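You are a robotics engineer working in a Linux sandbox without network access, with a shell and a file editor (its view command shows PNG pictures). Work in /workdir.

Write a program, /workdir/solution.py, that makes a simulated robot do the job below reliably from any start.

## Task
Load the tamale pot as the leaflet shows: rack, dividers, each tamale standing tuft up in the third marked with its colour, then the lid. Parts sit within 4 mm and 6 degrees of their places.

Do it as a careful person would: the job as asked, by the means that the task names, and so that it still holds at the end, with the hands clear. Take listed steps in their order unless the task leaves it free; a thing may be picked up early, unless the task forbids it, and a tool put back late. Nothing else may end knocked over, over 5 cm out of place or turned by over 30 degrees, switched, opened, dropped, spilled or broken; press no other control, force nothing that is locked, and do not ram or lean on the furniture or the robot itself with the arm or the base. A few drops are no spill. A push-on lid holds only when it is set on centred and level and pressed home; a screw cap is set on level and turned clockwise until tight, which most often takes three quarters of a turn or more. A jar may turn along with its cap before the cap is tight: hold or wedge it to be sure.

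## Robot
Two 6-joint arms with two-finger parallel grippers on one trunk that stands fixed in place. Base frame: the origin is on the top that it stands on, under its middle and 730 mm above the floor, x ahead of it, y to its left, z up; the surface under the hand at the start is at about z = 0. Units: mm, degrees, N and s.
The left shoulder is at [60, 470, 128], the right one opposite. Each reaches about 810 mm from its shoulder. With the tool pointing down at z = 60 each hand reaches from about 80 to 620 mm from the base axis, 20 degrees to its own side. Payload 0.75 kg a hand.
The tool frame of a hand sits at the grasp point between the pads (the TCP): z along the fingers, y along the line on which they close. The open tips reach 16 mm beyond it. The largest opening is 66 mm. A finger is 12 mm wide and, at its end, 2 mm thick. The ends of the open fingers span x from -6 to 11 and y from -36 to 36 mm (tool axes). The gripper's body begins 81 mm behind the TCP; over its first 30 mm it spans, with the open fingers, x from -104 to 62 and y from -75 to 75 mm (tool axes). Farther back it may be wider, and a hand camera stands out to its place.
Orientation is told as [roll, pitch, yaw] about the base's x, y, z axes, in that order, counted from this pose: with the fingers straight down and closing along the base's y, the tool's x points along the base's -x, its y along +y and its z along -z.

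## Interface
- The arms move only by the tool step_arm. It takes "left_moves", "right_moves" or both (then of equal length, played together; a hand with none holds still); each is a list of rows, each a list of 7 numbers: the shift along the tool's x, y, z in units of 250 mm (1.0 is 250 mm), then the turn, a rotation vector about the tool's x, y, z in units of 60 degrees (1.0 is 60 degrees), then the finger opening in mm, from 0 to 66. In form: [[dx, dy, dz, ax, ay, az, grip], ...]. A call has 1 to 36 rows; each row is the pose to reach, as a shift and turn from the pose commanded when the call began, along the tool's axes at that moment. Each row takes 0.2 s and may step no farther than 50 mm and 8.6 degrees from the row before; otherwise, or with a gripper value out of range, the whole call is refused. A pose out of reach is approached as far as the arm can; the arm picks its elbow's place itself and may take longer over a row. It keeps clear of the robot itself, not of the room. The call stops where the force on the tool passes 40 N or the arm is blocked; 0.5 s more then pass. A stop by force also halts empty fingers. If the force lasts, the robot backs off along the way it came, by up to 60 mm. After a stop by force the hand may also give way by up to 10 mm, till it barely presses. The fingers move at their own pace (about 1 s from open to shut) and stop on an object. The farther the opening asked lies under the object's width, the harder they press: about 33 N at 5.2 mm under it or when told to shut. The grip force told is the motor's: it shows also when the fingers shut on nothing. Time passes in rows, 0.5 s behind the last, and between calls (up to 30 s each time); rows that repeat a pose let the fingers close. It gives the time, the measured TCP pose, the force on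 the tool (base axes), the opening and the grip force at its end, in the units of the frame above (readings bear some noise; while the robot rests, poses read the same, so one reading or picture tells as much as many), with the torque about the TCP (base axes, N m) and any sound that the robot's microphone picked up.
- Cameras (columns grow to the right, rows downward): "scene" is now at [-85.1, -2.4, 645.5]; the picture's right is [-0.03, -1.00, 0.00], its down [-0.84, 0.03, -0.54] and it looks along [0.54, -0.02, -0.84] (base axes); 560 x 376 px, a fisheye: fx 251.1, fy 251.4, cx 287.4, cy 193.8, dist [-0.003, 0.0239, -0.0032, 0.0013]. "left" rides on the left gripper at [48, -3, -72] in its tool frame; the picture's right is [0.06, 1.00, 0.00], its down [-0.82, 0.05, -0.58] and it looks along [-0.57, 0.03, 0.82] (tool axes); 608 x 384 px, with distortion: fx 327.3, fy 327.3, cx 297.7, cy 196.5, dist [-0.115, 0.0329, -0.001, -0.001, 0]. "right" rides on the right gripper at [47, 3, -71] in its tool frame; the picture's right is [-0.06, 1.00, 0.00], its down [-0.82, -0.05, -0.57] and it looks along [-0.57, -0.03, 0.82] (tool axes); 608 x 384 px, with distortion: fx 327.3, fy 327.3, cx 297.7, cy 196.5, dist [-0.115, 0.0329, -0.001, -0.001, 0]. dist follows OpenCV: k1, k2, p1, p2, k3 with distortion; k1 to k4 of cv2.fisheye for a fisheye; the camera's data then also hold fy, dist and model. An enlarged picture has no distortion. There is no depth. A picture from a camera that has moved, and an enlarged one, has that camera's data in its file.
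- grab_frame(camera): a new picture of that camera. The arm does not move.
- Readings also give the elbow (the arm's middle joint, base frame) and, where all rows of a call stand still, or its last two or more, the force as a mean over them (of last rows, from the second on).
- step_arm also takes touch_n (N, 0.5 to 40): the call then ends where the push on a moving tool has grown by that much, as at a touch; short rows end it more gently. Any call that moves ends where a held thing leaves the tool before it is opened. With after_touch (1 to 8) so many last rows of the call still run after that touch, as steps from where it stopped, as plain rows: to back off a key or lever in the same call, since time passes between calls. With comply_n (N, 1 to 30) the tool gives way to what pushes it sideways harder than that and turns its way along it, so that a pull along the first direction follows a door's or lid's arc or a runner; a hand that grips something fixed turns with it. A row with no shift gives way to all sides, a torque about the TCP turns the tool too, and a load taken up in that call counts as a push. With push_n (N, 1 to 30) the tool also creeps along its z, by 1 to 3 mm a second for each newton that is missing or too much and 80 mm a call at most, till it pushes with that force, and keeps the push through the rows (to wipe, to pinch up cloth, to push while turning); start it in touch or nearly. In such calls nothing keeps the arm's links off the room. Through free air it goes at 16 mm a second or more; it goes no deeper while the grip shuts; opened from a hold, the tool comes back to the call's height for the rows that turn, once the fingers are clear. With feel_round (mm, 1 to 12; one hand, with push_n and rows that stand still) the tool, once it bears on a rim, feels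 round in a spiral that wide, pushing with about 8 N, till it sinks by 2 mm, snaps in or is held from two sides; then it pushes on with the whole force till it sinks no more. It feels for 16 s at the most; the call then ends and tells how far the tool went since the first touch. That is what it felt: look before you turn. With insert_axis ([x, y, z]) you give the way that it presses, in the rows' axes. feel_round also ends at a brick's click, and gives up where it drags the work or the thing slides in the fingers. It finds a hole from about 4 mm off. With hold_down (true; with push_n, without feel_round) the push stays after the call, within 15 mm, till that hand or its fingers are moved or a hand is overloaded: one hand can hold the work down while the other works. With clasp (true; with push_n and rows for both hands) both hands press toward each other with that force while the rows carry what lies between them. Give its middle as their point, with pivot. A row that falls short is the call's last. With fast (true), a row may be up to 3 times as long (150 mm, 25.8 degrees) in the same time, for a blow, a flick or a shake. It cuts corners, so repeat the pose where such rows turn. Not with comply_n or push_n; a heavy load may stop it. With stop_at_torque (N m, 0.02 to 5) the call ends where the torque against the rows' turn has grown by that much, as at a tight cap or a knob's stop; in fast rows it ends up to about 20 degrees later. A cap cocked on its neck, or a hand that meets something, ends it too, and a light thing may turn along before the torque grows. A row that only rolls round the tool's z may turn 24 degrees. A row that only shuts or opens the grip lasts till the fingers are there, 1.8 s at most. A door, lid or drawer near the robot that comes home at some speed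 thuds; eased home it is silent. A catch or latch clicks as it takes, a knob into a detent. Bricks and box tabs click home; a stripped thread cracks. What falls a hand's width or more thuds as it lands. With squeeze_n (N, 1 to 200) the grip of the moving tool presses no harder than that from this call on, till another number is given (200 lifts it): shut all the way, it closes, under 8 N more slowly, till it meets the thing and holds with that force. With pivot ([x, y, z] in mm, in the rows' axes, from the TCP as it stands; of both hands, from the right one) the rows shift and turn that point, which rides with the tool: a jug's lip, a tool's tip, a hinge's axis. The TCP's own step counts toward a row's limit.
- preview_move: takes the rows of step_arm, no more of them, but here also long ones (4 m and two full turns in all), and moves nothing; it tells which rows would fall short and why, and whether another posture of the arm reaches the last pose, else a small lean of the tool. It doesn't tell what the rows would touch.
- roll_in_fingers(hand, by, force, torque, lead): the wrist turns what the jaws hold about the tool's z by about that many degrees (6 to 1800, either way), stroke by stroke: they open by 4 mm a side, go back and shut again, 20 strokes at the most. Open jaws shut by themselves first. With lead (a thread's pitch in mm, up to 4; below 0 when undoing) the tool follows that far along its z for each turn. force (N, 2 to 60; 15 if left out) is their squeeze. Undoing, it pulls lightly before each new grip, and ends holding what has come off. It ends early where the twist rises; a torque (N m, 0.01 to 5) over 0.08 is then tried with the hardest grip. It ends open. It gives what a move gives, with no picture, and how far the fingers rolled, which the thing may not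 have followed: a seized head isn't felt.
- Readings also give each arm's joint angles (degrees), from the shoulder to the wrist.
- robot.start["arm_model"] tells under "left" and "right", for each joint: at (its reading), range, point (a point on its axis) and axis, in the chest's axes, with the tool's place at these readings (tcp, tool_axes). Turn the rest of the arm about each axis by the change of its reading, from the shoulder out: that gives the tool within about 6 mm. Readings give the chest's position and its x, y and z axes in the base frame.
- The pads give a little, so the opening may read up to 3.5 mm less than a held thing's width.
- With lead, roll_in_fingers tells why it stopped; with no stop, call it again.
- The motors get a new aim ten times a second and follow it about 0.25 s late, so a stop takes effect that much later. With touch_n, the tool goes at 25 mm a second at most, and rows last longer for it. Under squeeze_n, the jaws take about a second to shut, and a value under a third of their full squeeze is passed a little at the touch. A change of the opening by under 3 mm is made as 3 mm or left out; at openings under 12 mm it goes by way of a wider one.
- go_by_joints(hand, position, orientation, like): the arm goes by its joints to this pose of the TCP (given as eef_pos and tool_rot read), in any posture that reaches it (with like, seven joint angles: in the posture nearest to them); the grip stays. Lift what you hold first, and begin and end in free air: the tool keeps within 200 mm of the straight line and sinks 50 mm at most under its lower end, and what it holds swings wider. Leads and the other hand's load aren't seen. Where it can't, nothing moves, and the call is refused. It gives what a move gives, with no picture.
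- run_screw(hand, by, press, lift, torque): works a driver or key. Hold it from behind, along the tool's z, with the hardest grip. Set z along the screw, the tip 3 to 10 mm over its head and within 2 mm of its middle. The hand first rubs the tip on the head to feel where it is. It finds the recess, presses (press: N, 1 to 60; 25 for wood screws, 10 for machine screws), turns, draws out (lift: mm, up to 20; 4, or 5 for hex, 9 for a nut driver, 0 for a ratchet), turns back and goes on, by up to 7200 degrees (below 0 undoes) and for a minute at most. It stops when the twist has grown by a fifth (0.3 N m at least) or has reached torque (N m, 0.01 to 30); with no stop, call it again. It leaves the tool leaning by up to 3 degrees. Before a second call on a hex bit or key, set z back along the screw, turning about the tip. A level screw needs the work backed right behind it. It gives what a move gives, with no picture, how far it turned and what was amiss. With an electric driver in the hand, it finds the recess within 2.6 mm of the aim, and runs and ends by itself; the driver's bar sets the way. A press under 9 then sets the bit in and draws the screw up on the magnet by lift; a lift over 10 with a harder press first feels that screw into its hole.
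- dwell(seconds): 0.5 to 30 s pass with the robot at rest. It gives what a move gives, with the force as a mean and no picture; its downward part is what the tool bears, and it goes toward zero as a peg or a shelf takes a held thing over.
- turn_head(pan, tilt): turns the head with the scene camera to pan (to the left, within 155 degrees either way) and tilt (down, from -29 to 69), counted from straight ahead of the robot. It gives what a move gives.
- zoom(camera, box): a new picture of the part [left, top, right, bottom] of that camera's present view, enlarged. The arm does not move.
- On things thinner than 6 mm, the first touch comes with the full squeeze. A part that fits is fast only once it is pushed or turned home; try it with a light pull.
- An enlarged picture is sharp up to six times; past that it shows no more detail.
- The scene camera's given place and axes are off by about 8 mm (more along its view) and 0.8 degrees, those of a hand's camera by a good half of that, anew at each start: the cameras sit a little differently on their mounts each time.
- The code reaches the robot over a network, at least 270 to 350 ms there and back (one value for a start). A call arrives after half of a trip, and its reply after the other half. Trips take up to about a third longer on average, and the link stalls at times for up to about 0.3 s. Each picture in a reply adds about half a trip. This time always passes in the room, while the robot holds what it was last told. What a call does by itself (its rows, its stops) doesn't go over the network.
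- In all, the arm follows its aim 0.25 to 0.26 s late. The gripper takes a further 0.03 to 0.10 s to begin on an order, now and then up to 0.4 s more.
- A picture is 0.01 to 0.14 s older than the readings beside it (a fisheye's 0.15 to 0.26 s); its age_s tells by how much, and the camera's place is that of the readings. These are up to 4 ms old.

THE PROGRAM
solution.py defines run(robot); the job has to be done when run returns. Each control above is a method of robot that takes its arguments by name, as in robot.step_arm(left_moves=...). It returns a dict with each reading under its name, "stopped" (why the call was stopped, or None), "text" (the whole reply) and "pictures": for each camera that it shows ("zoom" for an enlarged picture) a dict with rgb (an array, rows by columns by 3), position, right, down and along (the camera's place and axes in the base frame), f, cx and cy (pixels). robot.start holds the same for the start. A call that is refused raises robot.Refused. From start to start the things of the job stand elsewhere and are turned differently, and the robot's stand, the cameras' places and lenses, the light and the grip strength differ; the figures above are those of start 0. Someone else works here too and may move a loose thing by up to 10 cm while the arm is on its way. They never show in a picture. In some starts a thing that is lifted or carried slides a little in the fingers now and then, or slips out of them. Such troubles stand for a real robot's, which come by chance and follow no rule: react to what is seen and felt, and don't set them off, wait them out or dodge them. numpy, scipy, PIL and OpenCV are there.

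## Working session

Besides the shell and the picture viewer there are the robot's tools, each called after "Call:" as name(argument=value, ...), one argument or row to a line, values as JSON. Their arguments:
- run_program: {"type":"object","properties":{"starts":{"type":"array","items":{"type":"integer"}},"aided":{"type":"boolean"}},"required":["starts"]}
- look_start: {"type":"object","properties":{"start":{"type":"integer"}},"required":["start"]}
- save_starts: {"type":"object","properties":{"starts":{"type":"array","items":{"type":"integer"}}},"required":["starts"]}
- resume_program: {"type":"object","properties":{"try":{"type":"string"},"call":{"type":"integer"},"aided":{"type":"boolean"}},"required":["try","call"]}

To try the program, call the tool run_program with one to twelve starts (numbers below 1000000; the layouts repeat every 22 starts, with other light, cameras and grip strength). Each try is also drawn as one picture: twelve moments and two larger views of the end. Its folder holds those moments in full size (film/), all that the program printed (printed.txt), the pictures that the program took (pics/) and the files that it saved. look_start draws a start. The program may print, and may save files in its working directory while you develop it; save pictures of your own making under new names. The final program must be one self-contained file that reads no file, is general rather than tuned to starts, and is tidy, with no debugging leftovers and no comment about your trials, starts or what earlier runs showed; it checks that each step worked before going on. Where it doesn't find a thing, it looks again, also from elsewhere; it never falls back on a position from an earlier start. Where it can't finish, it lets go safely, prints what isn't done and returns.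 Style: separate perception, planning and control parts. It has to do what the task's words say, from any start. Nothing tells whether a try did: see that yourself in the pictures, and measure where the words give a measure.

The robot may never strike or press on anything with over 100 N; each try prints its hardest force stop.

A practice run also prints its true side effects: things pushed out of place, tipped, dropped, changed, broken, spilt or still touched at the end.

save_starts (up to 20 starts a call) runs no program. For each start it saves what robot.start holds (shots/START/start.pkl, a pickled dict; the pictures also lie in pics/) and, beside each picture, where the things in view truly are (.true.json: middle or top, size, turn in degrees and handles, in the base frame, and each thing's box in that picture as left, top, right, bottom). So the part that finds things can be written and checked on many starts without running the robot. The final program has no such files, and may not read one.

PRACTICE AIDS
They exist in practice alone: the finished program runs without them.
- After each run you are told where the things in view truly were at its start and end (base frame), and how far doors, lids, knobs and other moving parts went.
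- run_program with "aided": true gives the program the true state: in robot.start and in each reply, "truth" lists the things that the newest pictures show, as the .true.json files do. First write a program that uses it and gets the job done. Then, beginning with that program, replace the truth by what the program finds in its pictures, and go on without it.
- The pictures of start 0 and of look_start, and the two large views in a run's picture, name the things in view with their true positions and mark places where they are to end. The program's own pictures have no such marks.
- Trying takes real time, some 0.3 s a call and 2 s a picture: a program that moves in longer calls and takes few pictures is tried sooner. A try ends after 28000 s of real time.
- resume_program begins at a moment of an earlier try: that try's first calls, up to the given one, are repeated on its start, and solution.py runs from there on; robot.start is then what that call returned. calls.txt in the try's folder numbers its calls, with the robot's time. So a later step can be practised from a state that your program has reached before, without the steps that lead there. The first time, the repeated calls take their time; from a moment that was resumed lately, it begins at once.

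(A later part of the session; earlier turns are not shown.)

```bash
cd /workdir && ls && ls dev src runs | head -150 && wc -l src/*.py && cat dev/build.sh
```

```text
dev
pics
runs
shots
solution.py
src
start0
dev:
base.py
build.sh
cals.pkl
core.py
ctx.sh
e1.py
e2.py
e3.py
e4.py
e5.py
e6.py
e7.py
e8.py
e9.py
ed.py
harness.py
l2.py
lg.py
mkcal.py
mont.py
none.py
p1.py
sf.py
st.py
t1.py
t10.py
t11.py
t12.py
t13.py
t14.py
t15.py
t16.py
t17.py
t18.py
t19.py
t2.py
t20.py
t21.py
t22.py
t23.py
t24.py
t25.py
t26.py
t27.py
t28.py
t29.py
t3.py
t30.py
t31.py
t32.py
t33.py
t34.py
t35.py
t36.py
t37.py
t38.py
t39.py
t4.py
t40.py
t41.py
t42.py
t43.py
t44.py
t45.py
t5.py
t6.py
t7.py
t8.py
t9.py

runs:
002_start1
004_start0
005_start0
006_start1
006_start2
007_start3
008_start1
009_start1
010_start1
011_start0
011_start11
011_start13
011_start15
011_start16
011_start19
011_start21
011_start4
011_start7
011_start9
012_start0
012_start1
012_start2
012_start4
012_start5
012_start7
013_start0
013_start1
013_start2
013_start4
013_start5
014_start0
015_start0
015_start1
015_start2
015_start3
015_start4
015_start5
016_start0
017_start2
018_start10
018_start11
018_start12
018_start13
018_start14
018_start15
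018_start16
018_start17
018_start6
018_start7
018_start8
018_start9
019_start10
019_start11
019_start12
019_start13
019_start15
019_start17
019_start6
019_start7
019_start8
019_start9

src:
00_head.py
10_geom.py
20_view.py
22_pot.py
24_tamale.py
26_parts.py
40_shapes.py
45_plan.py
60_ctrl.py
70_rig.py
80_scout.py
90_job.py
   46 src/00_head.py
  198 src/10_geom.py
  243 src/20_view.py
  114 src/22_pot.py
  170 src/24_tamale.py
  159 src/26_parts.py
  214 src/40_shapes.py
  243 src/45_plan.py
  161 src/60_ctrl.py
   47 src/70_rig.py
  170 src/80_scout.py
  242 src/90_job.py
 2007 total
#!/bin/bash
cd /workdir
cat src/*.py > dev/core.py
if [ -n "$1" ]; then cat dev/core.py dev/harness.py dev/$1.py > solution.py; else cp dev/core.py solution.py; fi
python3 -c "import solution"
```

```bash
cd /workdir && cat src/00_head.py src/10_geom.py src/20_view.py
```

```text
"""Load the tamale pot: rack, three dividers, nine tamales, lid.

The file has five parts: geometry, perception, planning, control and the job.
Lengths are in mm and angles in degrees; a pose is a 4 x 4 matrix in the base frame.
"""
import contextlib
import copy
import itertools
from dataclasses import dataclass, field, replace
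from functools import cached_property, lru_cache, partial

import cv2
import numpy as np
from scipy import ndimage
from scipy.optimize import least_squares
from scipy.spatial import cKDTree
from scipy.spatial.transform import Rotation

# Sizes of the parts. A part's frame stands on its underside, with z up. The x axis of the pot
# points away from the pink mark, at a rail; that of the rack points at a notch.
HANDS = {"left": 1, "right": -1}
COLOURS = ("pink", "red", "green")
THIRDS = (0.0, 120.0, 240.0)
BOARD_SIZE, BOARD_TOP = (360.0, 780.0), 9.0
POT_INNER, POT_OUTER, POT_HEIGHT, POT_FLOOR, RAIL_HEIGHT = 90.0, 94.0, 142.0, 2.5, 110.5
MARK_INSIDE, MARK_OUTSIDE = (89.55, 25.9, 115.2, 138.8), (92.35, 14.0, 104.8, 133.0)    # radius, half angle, from, to
MARK_LEVEL = 127.0
RACK_RADIUS, RACK_DECK, RACK_HEIGHT, HUB_RADIUS = 88.0, 26.0, 108.0, 16.0
HOLE_RINGS, HOLE_SPAN, HOLE_LEVEL = ((30.0, 2), (46.0, 4), (61.0, 5), (76.0, 6)), 104.0, 24.8
DIVIDER_LENGTH, DIVIDER_HEIGHT, DIVIDER_THICKNESS = 83.0, 98.0, 2.0
TAMALE_PROFILE = np.array([(0, 15.9), (3, 17.8), (8, 19.1), (35, 19.6), (48, 19.4), (58, 17.6), (66, 15.6),
                           (71, 13.2), (76, 9.1), (82, 8.7), (100, 11.7)])    # height, radius
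TAMALE_BANDS = ((35.6, 41.1, 20.4), (75.9, 81.9, 8.9))                        # from, to, radius
TAMALE_HEIGHT, TAMALE_RADIUS, TUFT_TOP = 100.0, 19.5, (10.8, 100.3)
LID_RADIUS, LID_HEIGHT, KNOB_RADIUS, KNOB_LOW = 95.0, 43.0, 15.0, 29.0
LID_RIM, KNOB_TOP, KNOB_FOOT = (94.8, 8.0), (13.3, 42.5), (15.0, 29.0)    # radius, height
STAND_HEIGHT, LID_SKIRT = 18.0, 7.0
DIVIDER_SEAT, TAMALE_SEATS = 47.0, ((65.8, -36.4), (65.8, 36.4), (40.4, 0.0))    # radius, angle from the mark
FINGERTIP, PINCH = 17.0, 10.0    # how far beyond the TCP the fingers end, and where they pinch
TABLE = ((-130.0, 680.0), (-620.0, 620.0))    # the range of x and of y in which parts are sought


class Trouble(Exception):
    """A step did not work out."""


# ======================================================================================
# Geometry
# ======================================================================================

inv = np.linalg.inv
FINGERS_DOWN = np.diag([-1.0, 1.0, -1.0])
UP = np.array([0.0, 0.0, 1.0])


def norm(v):
    return np.linalg.norm(v, axis=-1)


def unit(v):
    return v / np.maximum(norm(v), 1e-9)[..., None]


def wrap(angle, period=360.0):
    return (angle + period / 2) % period - period / 2


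def polar(radius, angle, z=0.0):
    a = np.radians(angle)
    return np.stack(np.broadcast_arrays(radius * np.cos(a), radius * np.sin(a), z), axis=-1)


def bearing(v):
    return np.degrees(np.arctan2(v[..., 1], v[..., 0]))


def grid(*axes):
    """All combinations of the given values, one to a row."""
    return np.stack(np.meshgrid(*axes, indexing="ij"), axis=-1).reshape(-1, len(axes)).astype(float)


def shift(x, y=None, z=None):
    offset = np.asarray(x, float) if y is None else np.stack(np.broadcast_arrays(x, y, z), axis=-1)
    pose = np.tile(np.eye(4), offset.shape[:-1] + (1, 1))
    pose[..., :3, 3] = offset
    return pose


def turn(axis, angle):
    a = np.radians(np.asarray(angle, float))
    i, j = {"x": (1, 2), "y": (2, 0), "z": (0, 1)}[axis]
    pose = np.tile(np.eye(4), a.shape + (1, 1))
    pose[..., i, i] = pose[..., j, j] = np.cos(a)
    pose[..., j, i] = np.sin(a)
    pose[..., i, j] = -np.sin(a)
    return pose


def make_pose(rotation, position=(0, 0, 0)):
    pose = shift(position)
    pose[..., :3, :3] = rotation
    return pose


def upright(position, yaw=0.0):
    return shift(position) @ turn("z", yaw)


def pointing(heading, lean, spin=0.0):
    """Tool orientation: fingers down, their tips swung by `lean` towards `heading`."""
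    return turn("z", heading) @ turn("y", -np.asarray(lean)) @ turn("z", spin) @ make_pose(FINGERS_DOWN)


def from_step(step):
    """The pose of a shift and a rotation vector."""
    return make_pose(Rotation.from_rotvec(step[..., 3:], degrees=True).as_matrix(), step[..., :3])


def to_step(pose):
    return np.concatenate([pose[..., :3, 3], Rotation.from_matrix(pose[..., :3, :3]).as_rotvec(degrees=True)], -1)


def apply(pose, points):
    return np.asarray(points, float) @ np.swapaxes(pose[..., :3, :3], -1, -2) + (
        pose[..., None, :3, 3] if pose.ndim > 2 else pose[:3, 3])


def place_of(pose):
    return pose[..., :3, 3]


def yaw_of(pose):
    return bearing(pose[..., :3, 0])


def tilt_of(pose):
    return np.degrees(np.arccos(np.clip(pose[..., 2, 2], -1, 1)))


def blend(first, last, shares):
    """Poses on the straight way from one pose to another."""
    return first @ from_step(np.outer(shares, to_step(inv(first) @ last)))


@dataclass
class Solid:
    """A box with two half widths, or a tube with an outer and an inner radius, between two heights."""
    pose: np.ndarray
    low: float
    high: float
    halves: tuple = None
    outer: float = None
    inner: float = -np.inf

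    @cached_property
    def bounds(self):
        x, y = self.halves or (self.outer, self.outer)
        corners = apply(self.pose, grid([-x, x], [-y, y], [self.low, self.high]))
        return corners.min(0), corners.max(0)

    def distance(self, points):
        x, y, z = apply(inv(self.pose), points).T
        sides = np.abs([x, y]).T - self.halves if self.halves else \
            np.maximum(np.hypot(x, y) - self.outer, self.inner - np.hypot(x, y))
        excess = np.column_stack([sides, np.maximum(z - self.high, self.low - z)])
        return norm(np.maximum(excess, 0)) + np.minimum(excess.max(-1), 0)


def clearance(solids, middles, radii, far=30.0):
    """For each row of spheres, its distance from the nearest solid, told up to `far`."""
    low, high = (middles - radii[:, None]).min(1) - far, (middles + radii[:, None]).max(1) + far
    gaps = np.full(len(middles), far)
    for solid in solids:
        near = (low < solid.bounds[1]).all(-1) & (high > solid.bounds[0]).all(-1)
        if near.any():
            distances = solid.distance(middles[near].reshape(-1, 3)).reshape(-1, len(radii)) - radii
            gaps[near] = np.minimum(gaps[near], distances.min(-1))
    return gaps


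class Chain:
    """Kinematics of one arm. Joints: waist, shoulder, elbow, forearm roll, wrist, tool roll."""

    USED = [0, 1, 3, 4, 5, 6]

    def __init__(self, model, chest):
        at, points, axes, self.limits = (np.array(model[key], float)[self.USED]
                                         for key in ("at", "point", "axis", "range"))
        shoulder, elbow, wrist, tcp = points[1], points[2], points[4], np.array(model["tcp"])
        self.shoulder = self.read_shoulder = shoulder + chest
        self.offsets = np.zeros(6)
        self.upper, self.fore, self.tool = norm(elbow - shoulder), norm(wrist - elbow), norm(tcp - wrist)
        self.signs = np.sign([axes[0][2], 1, 1, axes[3] @ (wrist - elbow), 1, axes[5] @ (tcp - wrist)])
        ahead = polar(1.0, self.signs[0] * at[0])
        self.crook = np.degrees(np.arctan2((elbow - shoulder) @ ahead, (elbow - shoulder)[2])) - at[1]
        self.flange = np.eye(4)
        roll = bearing(self.pose(at)[:3, :3].T @ model["tool_axes"][0])
        self.flange = turn("z", 90 * round(roll / 90))

    def corrected(self, offsets, displacement):
        """The true arm, whose joints and shoulder differ from their readings by so much."""
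        chain = copy.copy(self)
        chain.offsets, chain.shoulder, chain.limits = offsets, self.shoulder + displacement, self.limits + offsets[:, None]
        return chain

    def as_read(self, joints):
        """The tool pose that the robot tells at these true joint angles."""
        return shift(self.read_shoulder - self.shoulder) @ self.pose(joints - self.offsets)

    def links(self, joints):
        """The elbow's place, the wrist's place and the tool's pose."""
        q = np.moveaxis(joints * self.signs, -1, 0)
        waist = turn("z", q[0])
        forearm = waist @ turn("y", q[1] + q[2])
        elbow = self.shoulder + self.upper * (waist @ turn("y", q[1] + self.crook))[..., :3, 2]
        wrist = elbow + self.fore * forearm[..., :3, 2]
        tool = forearm @ turn("z", q[3]) @ turn("y", q[4]) @ turn("z", q[5]) @ self.flange
        tool[..., :3, 3] = wrist + self.tool * tool[..., :3, 2]
        return elbow, wrist, tool

    def pose(self, joints):
        return self.links(joints)[2]

    def joints(self, pose):
        """The elbow-up joint angles for a tool pose; out of reach, the arm is stretched."""
        span = place_of(pose) - self.tool * pose[..., :3, 2] - self.shoulder
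        length, waist = norm(span), bearing(span)

        def corner(a, b, opposite):
            return np.degrees(np.arccos(np.clip((a * a + b * b - opposite ** 2) / (2 * a * b), -1, 1)))

        upper = np.degrees(np.arccos(span[..., 2] / length)) - corner(self.upper, length, self.fore)
        fore = upper + 180 - corner(self.upper, self.fore, length)
        rest = turn("y", -fore) @ turn("z", -waist) @ pose @ self.flange.T
        roll, spin = bearing(rest[..., :3, 2]), bearing(rest[..., 2, :3] * [-1, 1, 1])
        shoulder = upper - self.crook
        return np.stack([waist, shoulder, fore - shoulder, roll, tilt_of(rest), spin], -1) * self.signs

    def slack(self, joints):
        """Degrees left to the nearest joint limit, to a stretched elbow or to a straight wrist."""
        to_limit = np.minimum(joints - self.limits[:, 0], self.limits[:, 1] - joints).min(-1) - 5
        return np.minimum(to_limit, np.minimum(joints[..., 2] - self.crook - 22, joints[..., 4] - 15))


# ======================================================================================
# Perception: pictures, and fitting a model to them
# ======================================================================================

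# Ranges of hue and of saturation, each as: begins, is full from, is full to, ends.
DYES = {"pink": ((-40, -30, -4, 3), (0.3, 0.45, 0.85, 1.1)),
        "red": ((-4, 2, 14, 20), (0.5, 0.68, 1.0, 1.1)),
        "green": ((70, 82, 135, 150), (0.25, 0.45, 1.0, 1.1))}
HUSKS = {"pink": ((2, 10, 25, 31), (0.12, 0.25, 0.6, 0.72)),
         "red": ((16, 21, 30, 35), (0.5, 0.62, 0.9, 1.1)),
         "green": ((42, 49, 75, 90), (0.25, 0.42, 0.85, 1.1))}
STRAW = ((26, 33, 56, 66), (0.15, 0.25, 0.65, 0.8))
WOOD = ((20, 27, 46, 54), (0.2, 0.32, 0.75, 0.9))


def told_pose(picture):
    axes = np.column_stack([picture["right"], picture["down"], picture["along"]])
    return make_pose(Rotation.from_matrix(axes).as_matrix(), picture["position"])


recent = lru_cache(maxsize=4)    # images derived from a picture are large, so only the latest are kept


class View:
    """A picture with its lens and the pose of its camera (x right, y down, z ahead)."""

    def __init__(self, camera, picture):
        self.camera, self.pose, self.told = camera, told_pose(picture), told_pose(picture)
        self.rgb = picture["rgb"]
        self.size = np.array(self.rgb.shape[1::-1])
        self.focal = np.array([picture["f"], picture.get("fy", picture["f"])])
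        self.centre = np.array([picture["cx"], picture["cy"]])
        self.lens, self.dist = picture.get("model"), picture.get("dist")
        self.hidden, self.screens = np.zeros(self.rgb.shape[:2], np.uint8), []

    def hide(self, points):
        """Leave out what lies behind the outline of some points."""
        outline = cv2.convexHull(self.project(points).round().astype(np.int32))
        cv2.fillConvexPoly(self.hidden, outline, 1)
        cv2.polylines(self.hidden, [outline], True, 1, 9)

    def paint(self, image, middles, radii, value):
        """Fill the outlines of spheres in an image of this picture's size."""
        for middle, radius in zip(middles, radii):
            cv2.circle(image, self.project(middle).round().astype(int), int(min(radius * self.scale(middle), 1e3)), value, -1)

    @property
    @recent
    def hsv(self):
        return cv2.split(cv2.cvtColor(smooth(np.float32(self.rgb), 0.7) + 1, cv2.COLOR_RGB2HSV))

    @property
    @recent
    def log(self):
        return np.log(smooth(np.float32(self.rgb), 0.6) + 12)

    @lru_cache(maxsize=8)
    def tinted(self, hues, saturations):
        """How well every pixel fits a range of hues and one of saturations, both with soft ends."""
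        hue, saturation, value = self.hsv
        hue = hue - np.float32(360) * (hue > hues[0] + 360)
        return within(hue, *hues) * within(saturation, *saturations) * ramp(value, 10, 22)

    def dye(self, colour):
        """How well every pixel fits a pot mark or a tamale's band."""
        return self.tinted(*DYES[colour])

    def project(self, points):
        """Pixels of points in the base frame; far off the picture for what lies behind the camera."""
        x, y, z = np.moveaxis((points - place_of(self.pose)) @ self.pose[:3, :3], -1, 0)
        if self.lens == "fisheye":
            r = np.hypot(x, y) + 1e-9
            angle = np.arctan2(r, z)
            scale = angle * np.polyval([*self.dist[::-1], 1], angle ** 2) / r
            x, y = x * scale, y * scale
        else:
            x, y = x / np.maximum(z, 1e-3), y / np.maximum(z, 1e-3)
            if self.lens is not None:
                k1, k2, p1, p2, k3 = self.dist
                r2 = np.minimum(x * x + y * y, 4.0)
                scale = np.polyval([k3, k2, k1, 1], r2)
                x, y = (x * scale + 2 * p1 * x * y + p2 * (r2 + 2 * x * x),
                        y * scale + 2 * p2 * x * y + p1 * (r2 + 2 * y * y))
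        return np.clip(np.stack([x, y], -1) * self.focal + self.centre, -1e4, 1e4)

    def shows(self, pixels, border=1):
        return ((pixels >= border) & (pixels <= self.size - 1 - border)).all(-1) & (sample(self.hidden, pixels) == 0)

    def sees(self, points):
        """Whether points lie in the picture and none of the screening solids stands before them."""
        seen = self.shows(self.project(points), 3)
        if self.screens and seen.any():
            steps = np.arange(2.0, min(norm(points - place_of(self.pose)).min(), 130.0), 3.0)
            rays = points[seen, None] + steps[:, None] * self.towards(points[seen])[:, None]
            seen[seen] = clearance(self.screens, rays, np.zeros(len(steps)), 1.0) >= 1.0
        return seen

    def towards(self, points):
        return unit(place_of(self.pose) - points)

    def scale(self, point):
        """Pixels to the millimetre at a point."""
        across = unit(np.cross(self.towards(point), self.pose[:3, 1]))
        return norm(self.project(point + across) - self.project(point))


def sample(image, pixels, outside=0.0):
    """Interpolated values of an image at an array of pixel positions."""
    flat = pixels.reshape(-1, 2).astype(np.float32)
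    padded = np.resize(flat, (-(-max(len(flat), 1) // 1024), 1024, 2))
    values = cv2.remap(image, padded, None, cv2.INTER_LINEAR, borderValue=(outside,) * 4)
    return values.reshape(-1, *image.shape[2:])[:len(flat)].reshape(pixels.shape[:-1] + image.shape[2:])


def smooth(image, sigma):
    return cv2.GaussianBlur(image, (0, 0), sigma)


def ramp(value, low, high):
    return np.clip((value - low) / (high - low), 0, 1)


def within(value, begins, full_from, full_to, ends):
    return ramp(value, begins, full_from) * ramp(value, ends, full_to)


def evidence(view, image, poses, points):
    """For each pose, the mean of an image at the model's points."""
    return sample(image, view.project(apply(poses, points))).mean(-1)


def ranked(found, least):
    """Of pairs of a score and a pose, the poses that reach a least score, the best first."""
    return [pose for score, pose in sorted(found, key=lambda entry: -entry[0]) if score > least]


class Plan:
    """A square in the xy plane of a frame, cut into cells, onto which pictures are laid for searching."""

    def __init__(self, frame, half, cell):
        self.frame, self.cell = frame, cell
        self.axis = cell * np.arange(-int(half / cell), int(half / cell) + 1)
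        self.points = apply(frame, grid(self.axis, self.axis, [0])).reshape(len(self.axis), -1, 3)

    def lay(self, view, image, height=0.0):
        return sample(image, view.project(self.points + height * self.frame[:3, 2]))

    def gather(self, layer, offsets):
        """For each cell, the mean of a layer at the given offsets from it."""
        steps = np.round(offsets[:, :2] / self.cell).astype(int)
        half = np.abs(steps).max()
        kernel = np.zeros((2 * half + 1,) * 2, np.float32)
        np.add.at(kernel, tuple((steps + half).T), 1 / len(steps))
        return cv2.filter2D(layer.astype(np.float32), -1, kernel, borderType=cv2.BORDER_CONSTANT)

    def best(self, score, radius):
        """The highest score within a radius of the middle, and the frame shifted to that cell."""
        score = np.where(np.hypot(self.axis[:, None], self.axis) <= radius, score, -np.inf)
        i, j = np.unravel_index(score.argmax(), score.shape)
        return score[i, j], self.frame @ shift(self.axis[i], self.axis[j], 0)


@dataclass
class Matches:
    """Model points, the pixels where they were seen, and the directions in which that was measured."""
    view: View
    points: np.ndarray
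    pixels: np.ndarray
    normals: np.ndarray
    sought: int

    def only(self, keep):
        return Matches(self.view, self.points[keep], self.pixels[keep], self.normals[keep], self.sought)

    def misses(self, pose):
        return ((self.view.project(apply(pose, self.points)) - self.pixels) * self.normals).sum(-1)


def match_edges(view, pose, image, points, along, outward, reach, least, signed=True, twin=None):
    """Look across a model's edges for the place where the image falls off outwards.

    `along` and `outward` are directions at the points, `reach` is in pixels and `least` is the
    smallest slope that counts. Unless `signed`, a rise counts like a fall. `twin` is the way to a
    second edge that runs close beside a straight one.
    """
    pixels, ahead, beyond = (view.project(apply(pose, points + d)) for d in (0, 0.3 * along, 0.3 * outward))
    normals = unit(ahead - pixels)[:, ::-1] * [1, -1]
    normals *= np.sign(((beyond - pixels) * normals).sum(-1))[:, None]
    steps = np.arange(-reach - 1, reach + 1.1, 0.5)
    profile = sample(image, pixels[:, None] + steps[:, None] * normals[:, None])
    slope = -ndimage.gaussian_filter1d(profile, 2.0, axis=1, order=1, mode="nearest") * 2
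    if not signed:
        slope = norm(slope) if slope.ndim == 3 else np.abs(slope)
    if twin is not None:
        apart = ((view.project(apply(pose, points + twin)) - pixels) * normals).sum(-1).mean()
        slope = slope + 0.8 * ndimage.shift(slope, (0, -2 * apart), order=1, mode="nearest")
    at = (slope * (1 - 0.4 * (steps / steps[-1]) ** 2))[:, 1:-1].argmax(1) + 1
    before, top, after = (slope[np.arange(len(at)), at + k] for k in (-1, 0, 1))
    bend = np.minimum(before - 2 * top + after, -1e-6)
    offset = steps[at] + 0.25 * (before - after) / bend
    found = pixels + offset[:, None] * normals
    seen = view.sees(apply(pose, points))
    keep = (top > least) & (np.abs(offset - steps[at]) < 1) & view.shows(found, 3) & seen
    return Matches(view, points, found, normals, seen.sum()).only(keep)


@dataclass
class Fit:
    """A fitted pose, how many matches support it, and their share of all that were sought."""
    pose: np.ndarray
    information: np.ndarray
    support: int = 0
    share: float = 0.0


def fit_pose(views, match, guess, spread, about, rough):
    """Fit a pose to pictures; `match(view, pose, reach)` gives a list of Matches.

    `spread` tells how far the guess may be off along its own axes and in turns about the model's
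    point `about`. The search for matches begins `rough` mm wide and narrows down.
    """
    prior = np.diag(1 / np.array(spread, float) ** 2)
    before, after = guess @ shift(about), shift(-np.array(about))
    scales = [view.scale(place_of(before)) for view in views]
    step = np.zeros(6)
    for width in rough * np.array([1.0, 0.8, 0.55, 0.35, 0.2, 0.1]):
        reaches = [max(width * scale, 3.0) for scale in scales]
        found = [(m, reach) for view, reach in zip(views, reaches) for m in match(view, before @ from_step(step) @ after, reach)]
        sought, found = sum(m.sought for m, _ in found), [(m, reach) for m, reach in found if len(m.points)]
        if not found:
            return Fit(guess, prior)
        widths = np.concatenate([np.full(len(m.points), reach) for m, reach in found])
        for narrowing in (1.0, 0.5, 0.3, 0.2):
            poses = before @ from_step(step + 0.01 * np.eye(7, 6, -1)) @ after
            misses = np.concatenate([m.misses(poses) for m, _ in found], axis=1)
            misses, slopes, tolerance = misses[0], (misses[1:] - misses[0]) / 0.01, narrowing * widths
            weighted = slopes / (1 + (misses / tolerance) ** 2) ** 1.5 / tolerance ** 2
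            information = weighted @ slopes.T + prior
            step = step - np.linalg.solve(information, weighted @ misses + prior @ step)
    support = int((np.abs(misses) < 0.5 * widths).sum())
    return Fit(before @ from_step(step) @ after, information, support, support / sought)
```

```bash
cd /workdir && cat src/22_pot.py src/24_tamale.py src/26_parts.py
```

```text
# ======================================================================================
# Perception: the pot, and the calibration of cameras and arms on it
# ======================================================================================

def dye_signal(view, colour):
    """An image that falls off at the edges of a mark or a band."""
    weights = {"pink": (0.5, -1.0, 0.5), "red": (0.7, -1.2, 0.3), "green": (-0.9, 1.0, -0.1)}[colour]
    return view.rgb @ np.float32(weights)


def find_pot(view, near, radius, yaws, orders):
    """Search for the three marks. Gives the pot's rough pose and the angle of each colour's third."""
    plan = Plan(shift(near[0], near[1], BOARD_TOP), radius + POT_OUTER, 3.0)
    layers = {colour: smooth(plan.lay(view, view.dye(colour), MARK_LEVEL), 1.0) for colour in COLOURS}
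    best = (1.3, None, None)
    for yaw, thirds in itertools.product(yaws, orders):
        arcs = [plan.gather(layers[colour], polar(POT_INNER, yaw + angle + np.linspace(-22, 22, 23)))
                for colour, angle in thirds.items()]
        score, pose = plan.best(np.sqrt(np.maximum(arcs, 0)).sum(0), radius)
        if score > best[0]:
            best = (score, pose @ turn("z", yaw), thirds)
    return best[1:]


def mark_outline(middle, radius, half, low, high):
    """Points round a mark, with the directions along its edge and out of it."""
    across, heights = middle + np.linspace(-half + 1.5, half - 1.5, int(half)), np.linspace(low + 2, high - 2, 11)
    parts = []
    for height, sign in ((low, -1), (high, 1)):
        parts.append((polar(radius, across, height), polar(1.0, across + 90), np.tile(sign * UP, (len(across), 1))))
    for sign in (-1, 1):
        angles = np.full(len(heights), middle + sign * half)
        parts.append((polar(radius, angles, heights), np.tile(UP, (len(heights), 1)), polar(sign, angles + 90)))
    return [np.concatenate(part) for part in zip(*parts)]


def past_pot(points, eye):
    """Whether the pot's wall leaves points in view of an eye above its rim; all in the pot's frame."""
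    share = np.clip((POT_HEIGHT - points[..., 2:]) / np.maximum(eye[2] - points[..., 2:], 1.0), 0, 1)
    start, way = points[..., :2], (share * (eye - points))[..., :2]
    nearest = start + way * np.clip(-(start * way).sum(-1) / (norm(way) ** 2 + 1e-6), 0, 1)[..., None]
    return (norm(nearest) > POT_OUTER) | ((norm(start) < POT_OUTER) & (norm(start + way) < POT_INNER - 1)) | (share[..., 0] == 0)


def fit_pot(views, guess, thirds, spread, rough):
    """The pot's pose from the edges of its marks."""

    def match(view, pose, reach):
        eye = place_of(inv(pose) @ view.pose)
        for (colour, middle), size in itertools.product(thirds.items(), (MARK_INSIDE, MARK_OUTSIDE)):
            points, along, outward = mark_outline(middle, *size)
            facing = (unit(points * [1, 1, 0]) * unit(eye - points)).sum(-1)
            seen = (facing < -0.25) & past_pot(points, eye) if size is MARK_INSIDE else facing > 0.25
            m = match_edges(view, pose, dye_signal(view, colour), points[seen], along[seen], outward[seen], reach, 1.5)
            yield m.only(sample(view.dye(colour), m.pixels - 3 * m.normals) > 0.4)

    return fit_pose(views, match, guess, spread, (0, 0, MARK_LEVEL), rough)


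class Calibration:
    """Errors of the arms' readings and of the cameras' mounts, solved from sightings of the pot."""

    # How large the errors usually are. For an arm: its camera's mount, its joints, its shoulder's place.
    ARM_SPREAD = [3.5, 3.5, 6.5, 0.3, 0.3, 0.3, 1.0, 0.6, 0.6, 3, 2, 3, 3.5, 3.5, 1.5]
    SPREADS = {"scene": [5, 5, 9, 0.5, 0.5, 0.5], "left": ARM_SPREAD, "right": ARM_SPREAD,
               "pot": [30, 30, 0.3, 0.01, 0.01, 10]}
    NOISE = np.diag([0.2, 0.2, 0.2, 0.06, 0.06, 0.06]) ** 2

    def __init__(self, chains, mounts):
        self.chains, self.mounts = chains, mounts
        self.errors = {name: np.zeros(len(spread)) for name, spread in self.SPREADS.items()}
        self.first_pot, self.sightings = np.eye(4), []

    @property
    def pot(self):
        return self.first_pot @ from_step(self.errors["pot"])

    def mount(self, hand):
        return self.mounts[hand] @ from_step(self.errors[hand][:6])

    def true_chain(self, hand):
        return self.chains[hand].corrected(self.errors[hand][6:12], self.errors[hand][12:])

    def camera_pose(self, camera, told):
        if camera == "scene":
            return told @ from_step(self.errors[camera])
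        read, chain = self.chains[camera].joints(told @ inv(self.mounts[camera])), self.true_chain(camera)
        return chain.pose(read + chain.offsets) @ self.mount(camera)

    def add(self, view, fit):
        weight = np.linalg.cholesky(inv(2 * inv(fit.information) + self.NOISE)).T
        self.sightings.append((view.camera, view.told, shift(0, 0, -MARK_LEVEL) @ inv(fit.pose) @ view.pose, weight))
        self.solve()

    def misfits(self):
        marks, misfits = self.pot @ shift(0, 0, MARK_LEVEL), []
        for camera, group in itertools.groupby(self.sightings, key=lambda sighting: sighting[0]):
            _, told, seen, weight = map(np.array, zip(*group))
            misfits.append((weight @ to_step(seen @ inv(self.camera_pose(camera, told)) @ marks)[..., None])[..., 0])
        return np.concatenate(misfits)

    def solve(self):
        spreads = np.concatenate(list(self.SPREADS.values()))
        cuts = np.cumsum([len(spread) for spread in self.SPREADS.values()])[:-1]

        def residuals(scaled):
            self.errors = dict(zip(self.SPREADS, np.split(scaled * spreads, cuts)))
            misfits = self.misfits()
            return np.concatenate([(misfits / (1 + (norm(misfits)[:, None] / 5) ** 2) ** 0.25).ravel(), scaled])

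        start = np.concatenate(list(self.errors.values())) / spreads
        residuals(least_squares(residuals, start, method="lm", ftol=1e-4).x)


# ======================================================================================
# Perception: the board and the tamales
# ======================================================================================

def find_board(view, pot):
    """The board's pose, with x along its short side, from the edges of the wood under the pot."""
    wood, half = smooth(view.tinted(*WOOD), 0.8), np.array(BOARD_SIZE) / 2
    sides = [(turn("z", angle), half[k % 2], half[1 - k % 2]) for k, angle in enumerate((0, 90, 180, 270))]
    points = np.concatenate([apply(side, grid([out], np.linspace(-run + 10, run - 10, 40), [0])) for side, out, run in sides])
    outward = np.repeat([side[:3, 0] for side, _, _ in sides], 40, axis=0)
    plan = Plan(shift(place_of(pot)), 600, 6.0)
    layer, found = plan.lay(view, wood), []
    for yaw in np.arange(-90, 90, 3):
        inner, outer = (plan.gather(layer, apply(turn("z", yaw), points + 12 * sign * outward)) for sign in (-1, 1))
        found.append((*plan.best(inner - outer, 200), yaw))
    _, place, yaw = max(found, key=lambda entry: entry[0])
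    return fit_pose([view], lambda view, pose, reach: [
        match_edges(view, pose, wood, points, np.cross(UP, outward), outward, reach, 0.05)],
        place @ turn("z", yaw), [10, 10, 0.01, 0.01, 0.01, 3], (0, 0, 0), 15).pose


def beyond_board(board, places):
    """How far places lie outside the board's outline; negative on the board."""
    return (np.abs(apply(inv(board), places)[..., :2]) - np.array(BOARD_SIZE) / 2).max(-1)


def beyond_table(places):
    """How far places lie outside that part of the table which the arms reach."""
    return (np.abs(places[..., :2] - np.mean(TABLE, 1)) - np.ptp(TABLE, axis=1) / 2).max(-1)


def ground(board, places):
    return BOARD_TOP * (beyond_board(board, places) < 0)


def tamale_tints(view, colour):
    """How well every pixel fits the bands and the husk of a tamale, from 0 to 255."""
    dye = smooth(cv2.dilate(view.dye(colour), np.ones((3, 3))), 0.8)
    return np.uint8(255 * dye), np.uint8(255 * view.tinted(*HUSKS[colour]))


def facing(view, poses):
    """Poses of a round thing, turned about its axis so that x points towards the camera."""
    axis = poses[..., :3, 2]
    side = unit(np.cross(axis, place_of(view.pose) - place_of(poses)))
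    return make_pose(np.stack([np.cross(side, axis), side, axis], -1), place_of(poses))


def tamale_radius(height):
    return np.interp(height, *TAMALE_PROFILE.T)


def tamale_rings(heights, half, count):
    height, angle = grid(heights, np.linspace(-half, half, count)).T
    return polar(tamale_radius(height), angle, height)


def tamale_score(view, poses, dye, husk, pot):
    """How well two bands and the husk between them show where these poses would have them."""
    poses, eye = facing(view, poses), place_of(inv(pot) @ view.pose)

    def shown(image, points):
        points = apply(poses, points)
        pixels = view.project(points)
        seen = view.shows(pixels) & past_pot(apply(inv(pot), points), eye)
        return (sample(image, pixels) / 255 * seen).sum(-1) / np.maximum(seen.sum(-1), 0.7 * seen.shape[-1])

    waist, neck = (shown(dye, polar(radius, np.linspace(-75, 75, 9), (low + high) / 2)) for low, high, radius in TAMALE_BANDS)
    from_side = ramp((view.towards(place_of(poses)) * poses[..., :3, 0]).sum(-1), 0.3, 0.55)
    stray = from_side * shown(dye, tamale_rings([24, 53, 94], 55, 4))
    return np.cbrt(waist * (0.1 + 0.9 * neck) * shown(husk, tamale_rings([50, 58, 66], 55, 4))) * np.maximum(1 - 2 * stray, 0)


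def colour_votes(views, pose):
    """For each colour, how much of a tamale's bands and husk shows it."""
    bands = np.concatenate([polar(radius, np.linspace(-60, 60, count), (low + high) / 2)
                            for (low, high, radius), count in zip(TAMALE_BANDS, (5, 13))])
    votes = dict.fromkeys(COLOURS, 0.0)
    for view in views:
        for points, tints in ((bands, DYES), (tamale_rings([50, 58, 66], 55, 5), HUSKS)):
            points = apply(facing(view, pose), points)
            pixels = view.project(points[view.sees(points)])
            for colour in COLOURS:
                votes[colour] += sample(view.tinted(*tints[colour]), pixels).sum()
    return votes


def resting_poses(board, places):
    """Tamales that stand, or lie in any direction, with their lower band over the given places."""
    band = np.mean(TAMALE_BANDS[0][:2])
    lying = turn("z", np.arange(0, 360, 12)) @ shift(-band, 0, TAMALE_RADIUS) @ turn("y", 90)
    floors = shift(places[:, 0], places[:, 1], ground(board, places))
    return (floors[:, None] @ np.concatenate([[np.eye(4)], lying])).reshape(-1, 4, 4)


def silhouette(view, pose, profile, heights):
    """Points on both outlines of a round thing, with the directions along and out of them."""
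    eye = place_of(inv(pose) @ view.pose)
    radius = np.interp(heights, *profile.T)
    flare = (np.interp(heights + 1, *profile.T) - np.interp(heights - 1, *profile.T)) / 2
    cosine = (radius + flare * (eye[2] - heights)) / max(norm(eye[:2]), 1.0)
    heights, radius, flare, cosine = (np.tile(a[np.abs(cosine) < 0.85], 2) for a in (heights, radius, flare, cosine))
    angle = bearing(eye) + np.degrees(np.arccos(cosine)) * np.repeat([-1, 1], len(cosine) // 2)
    points, outward = polar(radius, angle, heights), unit(polar(1.0, angle, -flare))
    return points, unit(np.cross(outward, eye - points)), outward


def fit_tamale(views, guess, spread, rough, colour):
    """A tamale's pose from its outline and the edges of its bands."""

    def match(view, pose, reach):
        eye = place_of(inv(pose) @ view.pose)
        signal = dye_signal(view, colour) / (view.rgb @ np.float32([1, 1, 1]) / 3 + 20)
        for (low, high, radius), sign in itertools.product(TAMALE_BANDS, (-1, 1)):
            angles = bearing(eye) + np.linspace(-65, 65, int(0.7 * radius))
            m = match_edges(view, pose, signal, polar(radius, angles, high if sign > 0 else low), polar(1.0, angles + 90),
                            np.tile(sign * UP, (len(angles), 1)), reach, 0.015)
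            yield m.only(sample(view.dye(colour), m.pixels - 2 * m.normals) > 0.25)
        if unit(eye - TAMALE_HEIGHT * UP)[2] > 0.3:
            angles, blur = np.arange(0, 360, 20.0), 1.5 * view.scale(apply(pose, TAMALE_HEIGHT * UP))
            m = match_edges(view, pose, smooth(view.rgb @ np.float32([0.7, 0.7, -0.8]), blur), polar(TUFT_TOP[0], angles, TUFT_TOP[1]),
                            polar(1.0, angles + 90), polar(1.0, angles), reach + blur, 4 / (blur + 1))
            yield m.only(sample(view.tinted(*STRAW), m.pixels - 2 * blur * m.normals) > 0.4)
        heights = np.r_[8:34:3, 45:75:2.5, 85:98:3]
        yield match_edges(view, pose, view.log, *silhouette(view, pose, TAMALE_PROFILE, heights), reach, 0.04, False)

    return fit_pose(views, match, guess, spread, (0, 0, 50), rough)


def resting_spread(pose):
    return [6, 6, 0.6, 0.3, 0.3, 0.1] if tilt_of(pose) < 45 else [0.6, 6, 6, 8, 1.5, 0.1]


def best_tamales(views, colour, poses, pot, spread, known, most):
    """Of many poses, those that the pictures bear out best, apart from the tamales already known."""
    tints = [tamale_tints(view, colour) for view in views]
    found, fresh, heights = [], known, np.arange(0, TAMALE_HEIGHT, 3)
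    while len(found) < most:
        for pose in fresh:
            poses = poses[norm(apply(poses, [[0, 0, 40]]) - apply(pose, [0, 0, 40]))[:, 0] > 30]
            for view, (dye, _) in zip(views, tints):
                view.paint(dye, apply(pose, polar(0.0, 0, heights)), tamale_radius(heights) + 3, 0)
        scores = np.array([tamale_score(view, poses, *tint, pot) for view, tint in zip(views, tints)])
        keep = scores.max(0) > 0.5
        if not keep.any():
            break
        poses, scores = poses[keep], scores[:, keep]
        index = (np.maximum(scores - 0.25, 0) ** 2).sum(0).argmax()
        witnesses = [views[k] for k in np.argsort(-scores[:, index])[:2] if scores[k, index] > 0.5]
        fresh = [fit_tamale(witnesses, poses[index], spread(poses[index]), 4, colour).pose]
        found += fresh
    return found


def find_tamales(views, colour, pot, board, known, most):
    """The poses of further tamales of one colour that rest on the board or the table."""
    plan, poses = Plan(shift(300, 0, 33), 700, 3.0), []
    allowed = (norm((plan.points - place_of(pot))[..., :2]) > POT_OUTER + 12) & (beyond_table(plan.points) < 0)
    band = polar(TAMALE_BANDS[0][2], np.array([-50, 0, 50]), np.mean(TAMALE_BANDS[0][:2]))
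    for view in views:
        dye, husk = tamale_tints(view, colour)
        likely = plan.lay(view, dye * (cv2.dilate(husk, np.ones((13, 13))) > 127)) > 127
        places = plan.points[ndimage.maximum_filter(likely, 19) & allowed]
        for batch in np.array_split(places, 1 + len(places) // 400):
            some = resting_poses(board, batch)
            some = some[evidence(view, dye, facing(view, some), band) > 63]
            poses.append(some[tamale_score(view, some, dye, husk, pot) > 0.5])
    return best_tamales(views, colour, np.concatenate(poses), pot, resting_spread, known, most)


# ======================================================================================
# Perception: the rack, the dividers and the lid
# ======================================================================================

HOLES = np.concatenate([polar(radius, third + 60 + HOLE_SPAN / count * (np.arange(count) - (count - 1) / 2), HOLE_LEVEL)
                        for third in THIRDS for radius, count in HOLE_RINGS])


def greyness(view):
    red, _, blue = np.moveaxis(view.log, -1, 0)
    return ramp(view.hsv[1], 0.42, 0.3) * ramp(red - blue, -0.14, -0.06) * ramp(view.hsv[2], 35, 60)


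def hole_layer(view, plan):
    """How much darker than its surroundings each cell of the rack's deck is."""
    bright = plan.lay(view, view.log[..., 1].copy(), HOLE_LEVEL)
    disc = cv2.getStructuringElement(cv2.MORPH_ELLIPSE, (2 * int(4.5 / plan.cell) + 1,) * 2)
    dark = np.minimum(cv2.morphologyEx(bright, cv2.MORPH_BLACKHAT, disc), 0.5)
    return smooth(dark, 1.4 / plan.cell) - smooth(dark, 3.5 / plan.cell)


def find_rack(view, guess, radius, yaws):
    """Search for the rack's pattern of holes, in the plane of its deck. Gives a score and a rough pose."""
    plan = Plan(guess, radius + RACK_RADIUS, 1.0)
    layer = smooth(hole_layer(view, plan), 1.0)
    found = [(*plan.best(plan.gather(layer, apply(turn("z", yaw), HOLES)), radius), yaw) for yaw in yaws]
    score, pose, yaw = max(found, key=lambda entry: entry[0])
    return score, pose @ turn("z", yaw)


def fit_rack(views, guess, spread, rough):
    """The rack's pose from the middles of its holes."""

    def match(view, pose, reach):
        plan = Plan(pose, RACK_RADIUS, 0.5)
        layer, radius = hole_layer(view, plan), min(reach / view.scale(place_of(pose)) + 0.5, 6.0)
        offsets = grid(*[np.arange(-6, 6.1, 0.25)] * 2, [0])
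        near = HOLES[:, None] + offsets[norm(offsets) <= radius]
        values = sample(layer, (near[..., 1::-1] - plan.axis[0]) / plan.cell)
        found = near[np.arange(len(HOLES)), values.argmax(1)]
        keep = (values.max(1) > 0.05) & (norm(found - HOLES) < radius - 0.3)
        pixels = view.project(apply(pose, found))
        seen = view.shows(pixels, 6) & view.sees(apply(pose, HOLES + 4 * UP))
        return [Matches(view, HOLES, pixels, np.tile(way, (len(HOLES), 1)), seen.sum()).only(keep & seen) for way in np.eye(2)]

    return fit_pose(views, match, guess, spread, (0, 0, RACK_DECK), rough)


def find_lid(view, guess, radius):
    """Search for a grey disc with a dark knob. Gives a score and a rough pose."""
    plan, angles = Plan(guess, radius + LID_RADIUS, 2.0), np.arange(0, 360, 6)
    grey, bright = greyness(view), view.log[..., 1].copy()
    disc = np.mean([plan.gather(plan.lay(view, grey, z), polar(r, angles)) for r, z in ((45, 17), (65, 13), (85, 10))], 0)
    knob = plan.lay(view, bright, (KNOB_LOW + LID_HEIGHT) / 2)
    around = plan.gather(knob, polar(34.0, angles)) - plan.gather(knob, polar(*grid([4, 8, 12], angles).T))
    return plan.best(disc * ramp(around, 0.2, 1.2), radius)


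def fit_lid(views, guess, spread, rough):
    """The lid's pose from its rim and the outline of its knob."""

    def match(view, pose, reach):
        near = bearing(place_of(inv(pose) @ view.pose))
        for (radius, height), angles, image in (
                (LID_RIM, np.arange(0, 360, 5.0), view.log),
                (KNOB_TOP, near + np.arange(110, 251, 10.0), -view.log[..., 1]),
                (KNOB_FOOT, near + np.r_[-90:-39:10.0, 40:91:10.0], -view.log[..., 1])):
            yield match_edges(view, pose, image, polar(radius, angles, height), polar(1.0, angles + 90),
                              polar(1.0, angles), reach, 0.04, image.ndim == 2)

    return fit_pose(views, match, guess, spread, (0, 0, KNOB_LOW), rough)


def divider_edges(lowest):
    """The top, the two ends and the foot of a divider: points, the direction along, the direction out."""
    half, ahead = DIVIDER_LENGTH / 2, np.array([1.0, 0, 0])
    across, heights = np.linspace(-half + 5, half - 5, 18), np.linspace(lowest + 6, DIVIDER_HEIGHT - 5, 18)
    return [(grid(across, [0], [DIVIDER_HEIGHT]), ahead, UP), (grid([-half], [0], heights), UP, -ahead),
            (grid([half], [0], heights), UP, ahead), (grid(across, [0], [0]), ahead, -UP)]


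def find_dividers(view, board, near, radius):
    """Dividers that stand upright along the board's short side, each as (score, rough pose)."""
    plan = Plan(upright([near[0], near[1], BOARD_TOP], yaw_of(board)), radius, 2.0)
    places = plan.points[beyond_board(board, plan.points) < -20]
    poses = upright(places[view.shows(view.project(places + DIVIDER_HEIGHT * UP))], yaw_of(board))
    slopes = np.concatenate([cv2.Sobel(smooth(view.log, 1.0), -1, *way, scale=1 / 8) for way in ((1, 0), (0, 1))], -1)
    scores = np.ones(len(poses))
    for points, along, _ in divider_edges(STAND_HEIGHT)[:3]:
        pixels = view.project(apply(poses, points))
        way = unit(pixels[:, -1] - pixels[:, 0])[:, None, None]
        down, right = sample(slopes[..., 3:].copy(), pixels), sample(slopes[..., :3].copy(), pixels)
        across, lengthwise = norm(down * way[..., 0] - right * way[..., 1]), norm(right * way[..., 0] + down * way[..., 1])
        scores = scores * ramp(across - 1.5 * lengthwise, 0.005, 0.05).mean(-1)
        poses, scores = poses[scores > 0.1], scores[scores > 0.1]
    face = grid(np.linspace(-34, 34, 8), [0], np.linspace(30, 90, 7))
    scores, found = np.cbrt(scores) * (0.6 + 0.4 * ramp(evidence(view, greyness(view), poses, face), 0.03, 0.2)), []
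    while len(poses):
        found.append((scores.max(), poses[scores.argmax()]))
        apart = (np.abs(apply(inv(found[-1][1]), place_of(poses))[:, :2]) > (DIVIDER_LENGTH, 30)).any(-1)
        poses, scores = poses[apart], scores[apart]
    return found


def fit_divider(views, guess, spread, rough):
    """A divider's pose from its edges."""

    def match(view, pose, reach):
        eye = place_of(inv(pose) @ view.pose)
        for points, along, outward in divider_edges(0):
            through = np.array([0, DIVIDER_THICKNESS * np.sign(eye[1]), 0])
            if (eye - points[0]) @ outward > 0:
                yield match_edges(view, pose, view.log, points - through / 2, along, outward, reach, 0.03, False, through)
            elif abs(eye[1]) > 25:
                yield match_edges(view, pose, view.log, points + through / 2, along, outward, reach, 0.02, False)

    return fit_pose(views, match, guess, spread, (0, 0, DIVIDER_HEIGHT - 15), rough)


def near_seat(view, kind, place):
    """Poses from which to seek a part that should be at a place in the pot but may sit askew."""
    yield place
    if kind == "rack":
        yield from ranked([find_rack(view, shift(0, 0, height) @ place, 20, np.arange(0, 120, 3))
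                           for height in (0, RAIL_HEIGHT - RACK_DECK, POT_HEIGHT - RACK_DECK)], 0.03)
    elif kind == "lid":
        yield from ranked([find_lid(view, shift(0, 0, LID_SKIRT / 2) @ place, 90)], 0.5)
    elif kind == "divider":
        yield from shift(0, 0, np.arange(10, 91, 10)) @ place
    else:
        for radius, tilt in ((8, 0), (0, 10), (0, 20)):
            yield from place @ turn("z", np.arange(0, 360, 60)) @ shift(radius, 0, 0) @ turn("y", tilt)


# The least share and number of matches with which a part counts as seen.
SEEN = {"rack": (0.5, 20), "divider": (0.5, 12), "tamale": (0.38, 18), "lid": (0.5, 20)}


def fitter(part):
    return {"rack": fit_rack, "divider": fit_divider, "lid": fit_lid,
            "tamale": partial(fit_tamale, colour=part.colour)}[part.kind]


def fit_part(views, part, guesses, spread, rough, screens):
    """The pose near one of the guesses that the pictures bear out best, or None.

    `screens` are solids that may hide the part. A good fit from the first guess ends the search.
    """
    (share, support), fits = SEEN[part.kind], []
    for view in views:
        view.screens = screens
    for guess in guesses:
        fits.append(fitter(part)(views, guess, spread, rough))
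        if fits[0].share > share + 0.12 and fits[0].support >= support:
            break
    fits = [found for found in fits if found.share >= share and found.support >= support]
    return max(fits, key=lambda found: found.support * found.share).pose if fits else None
```

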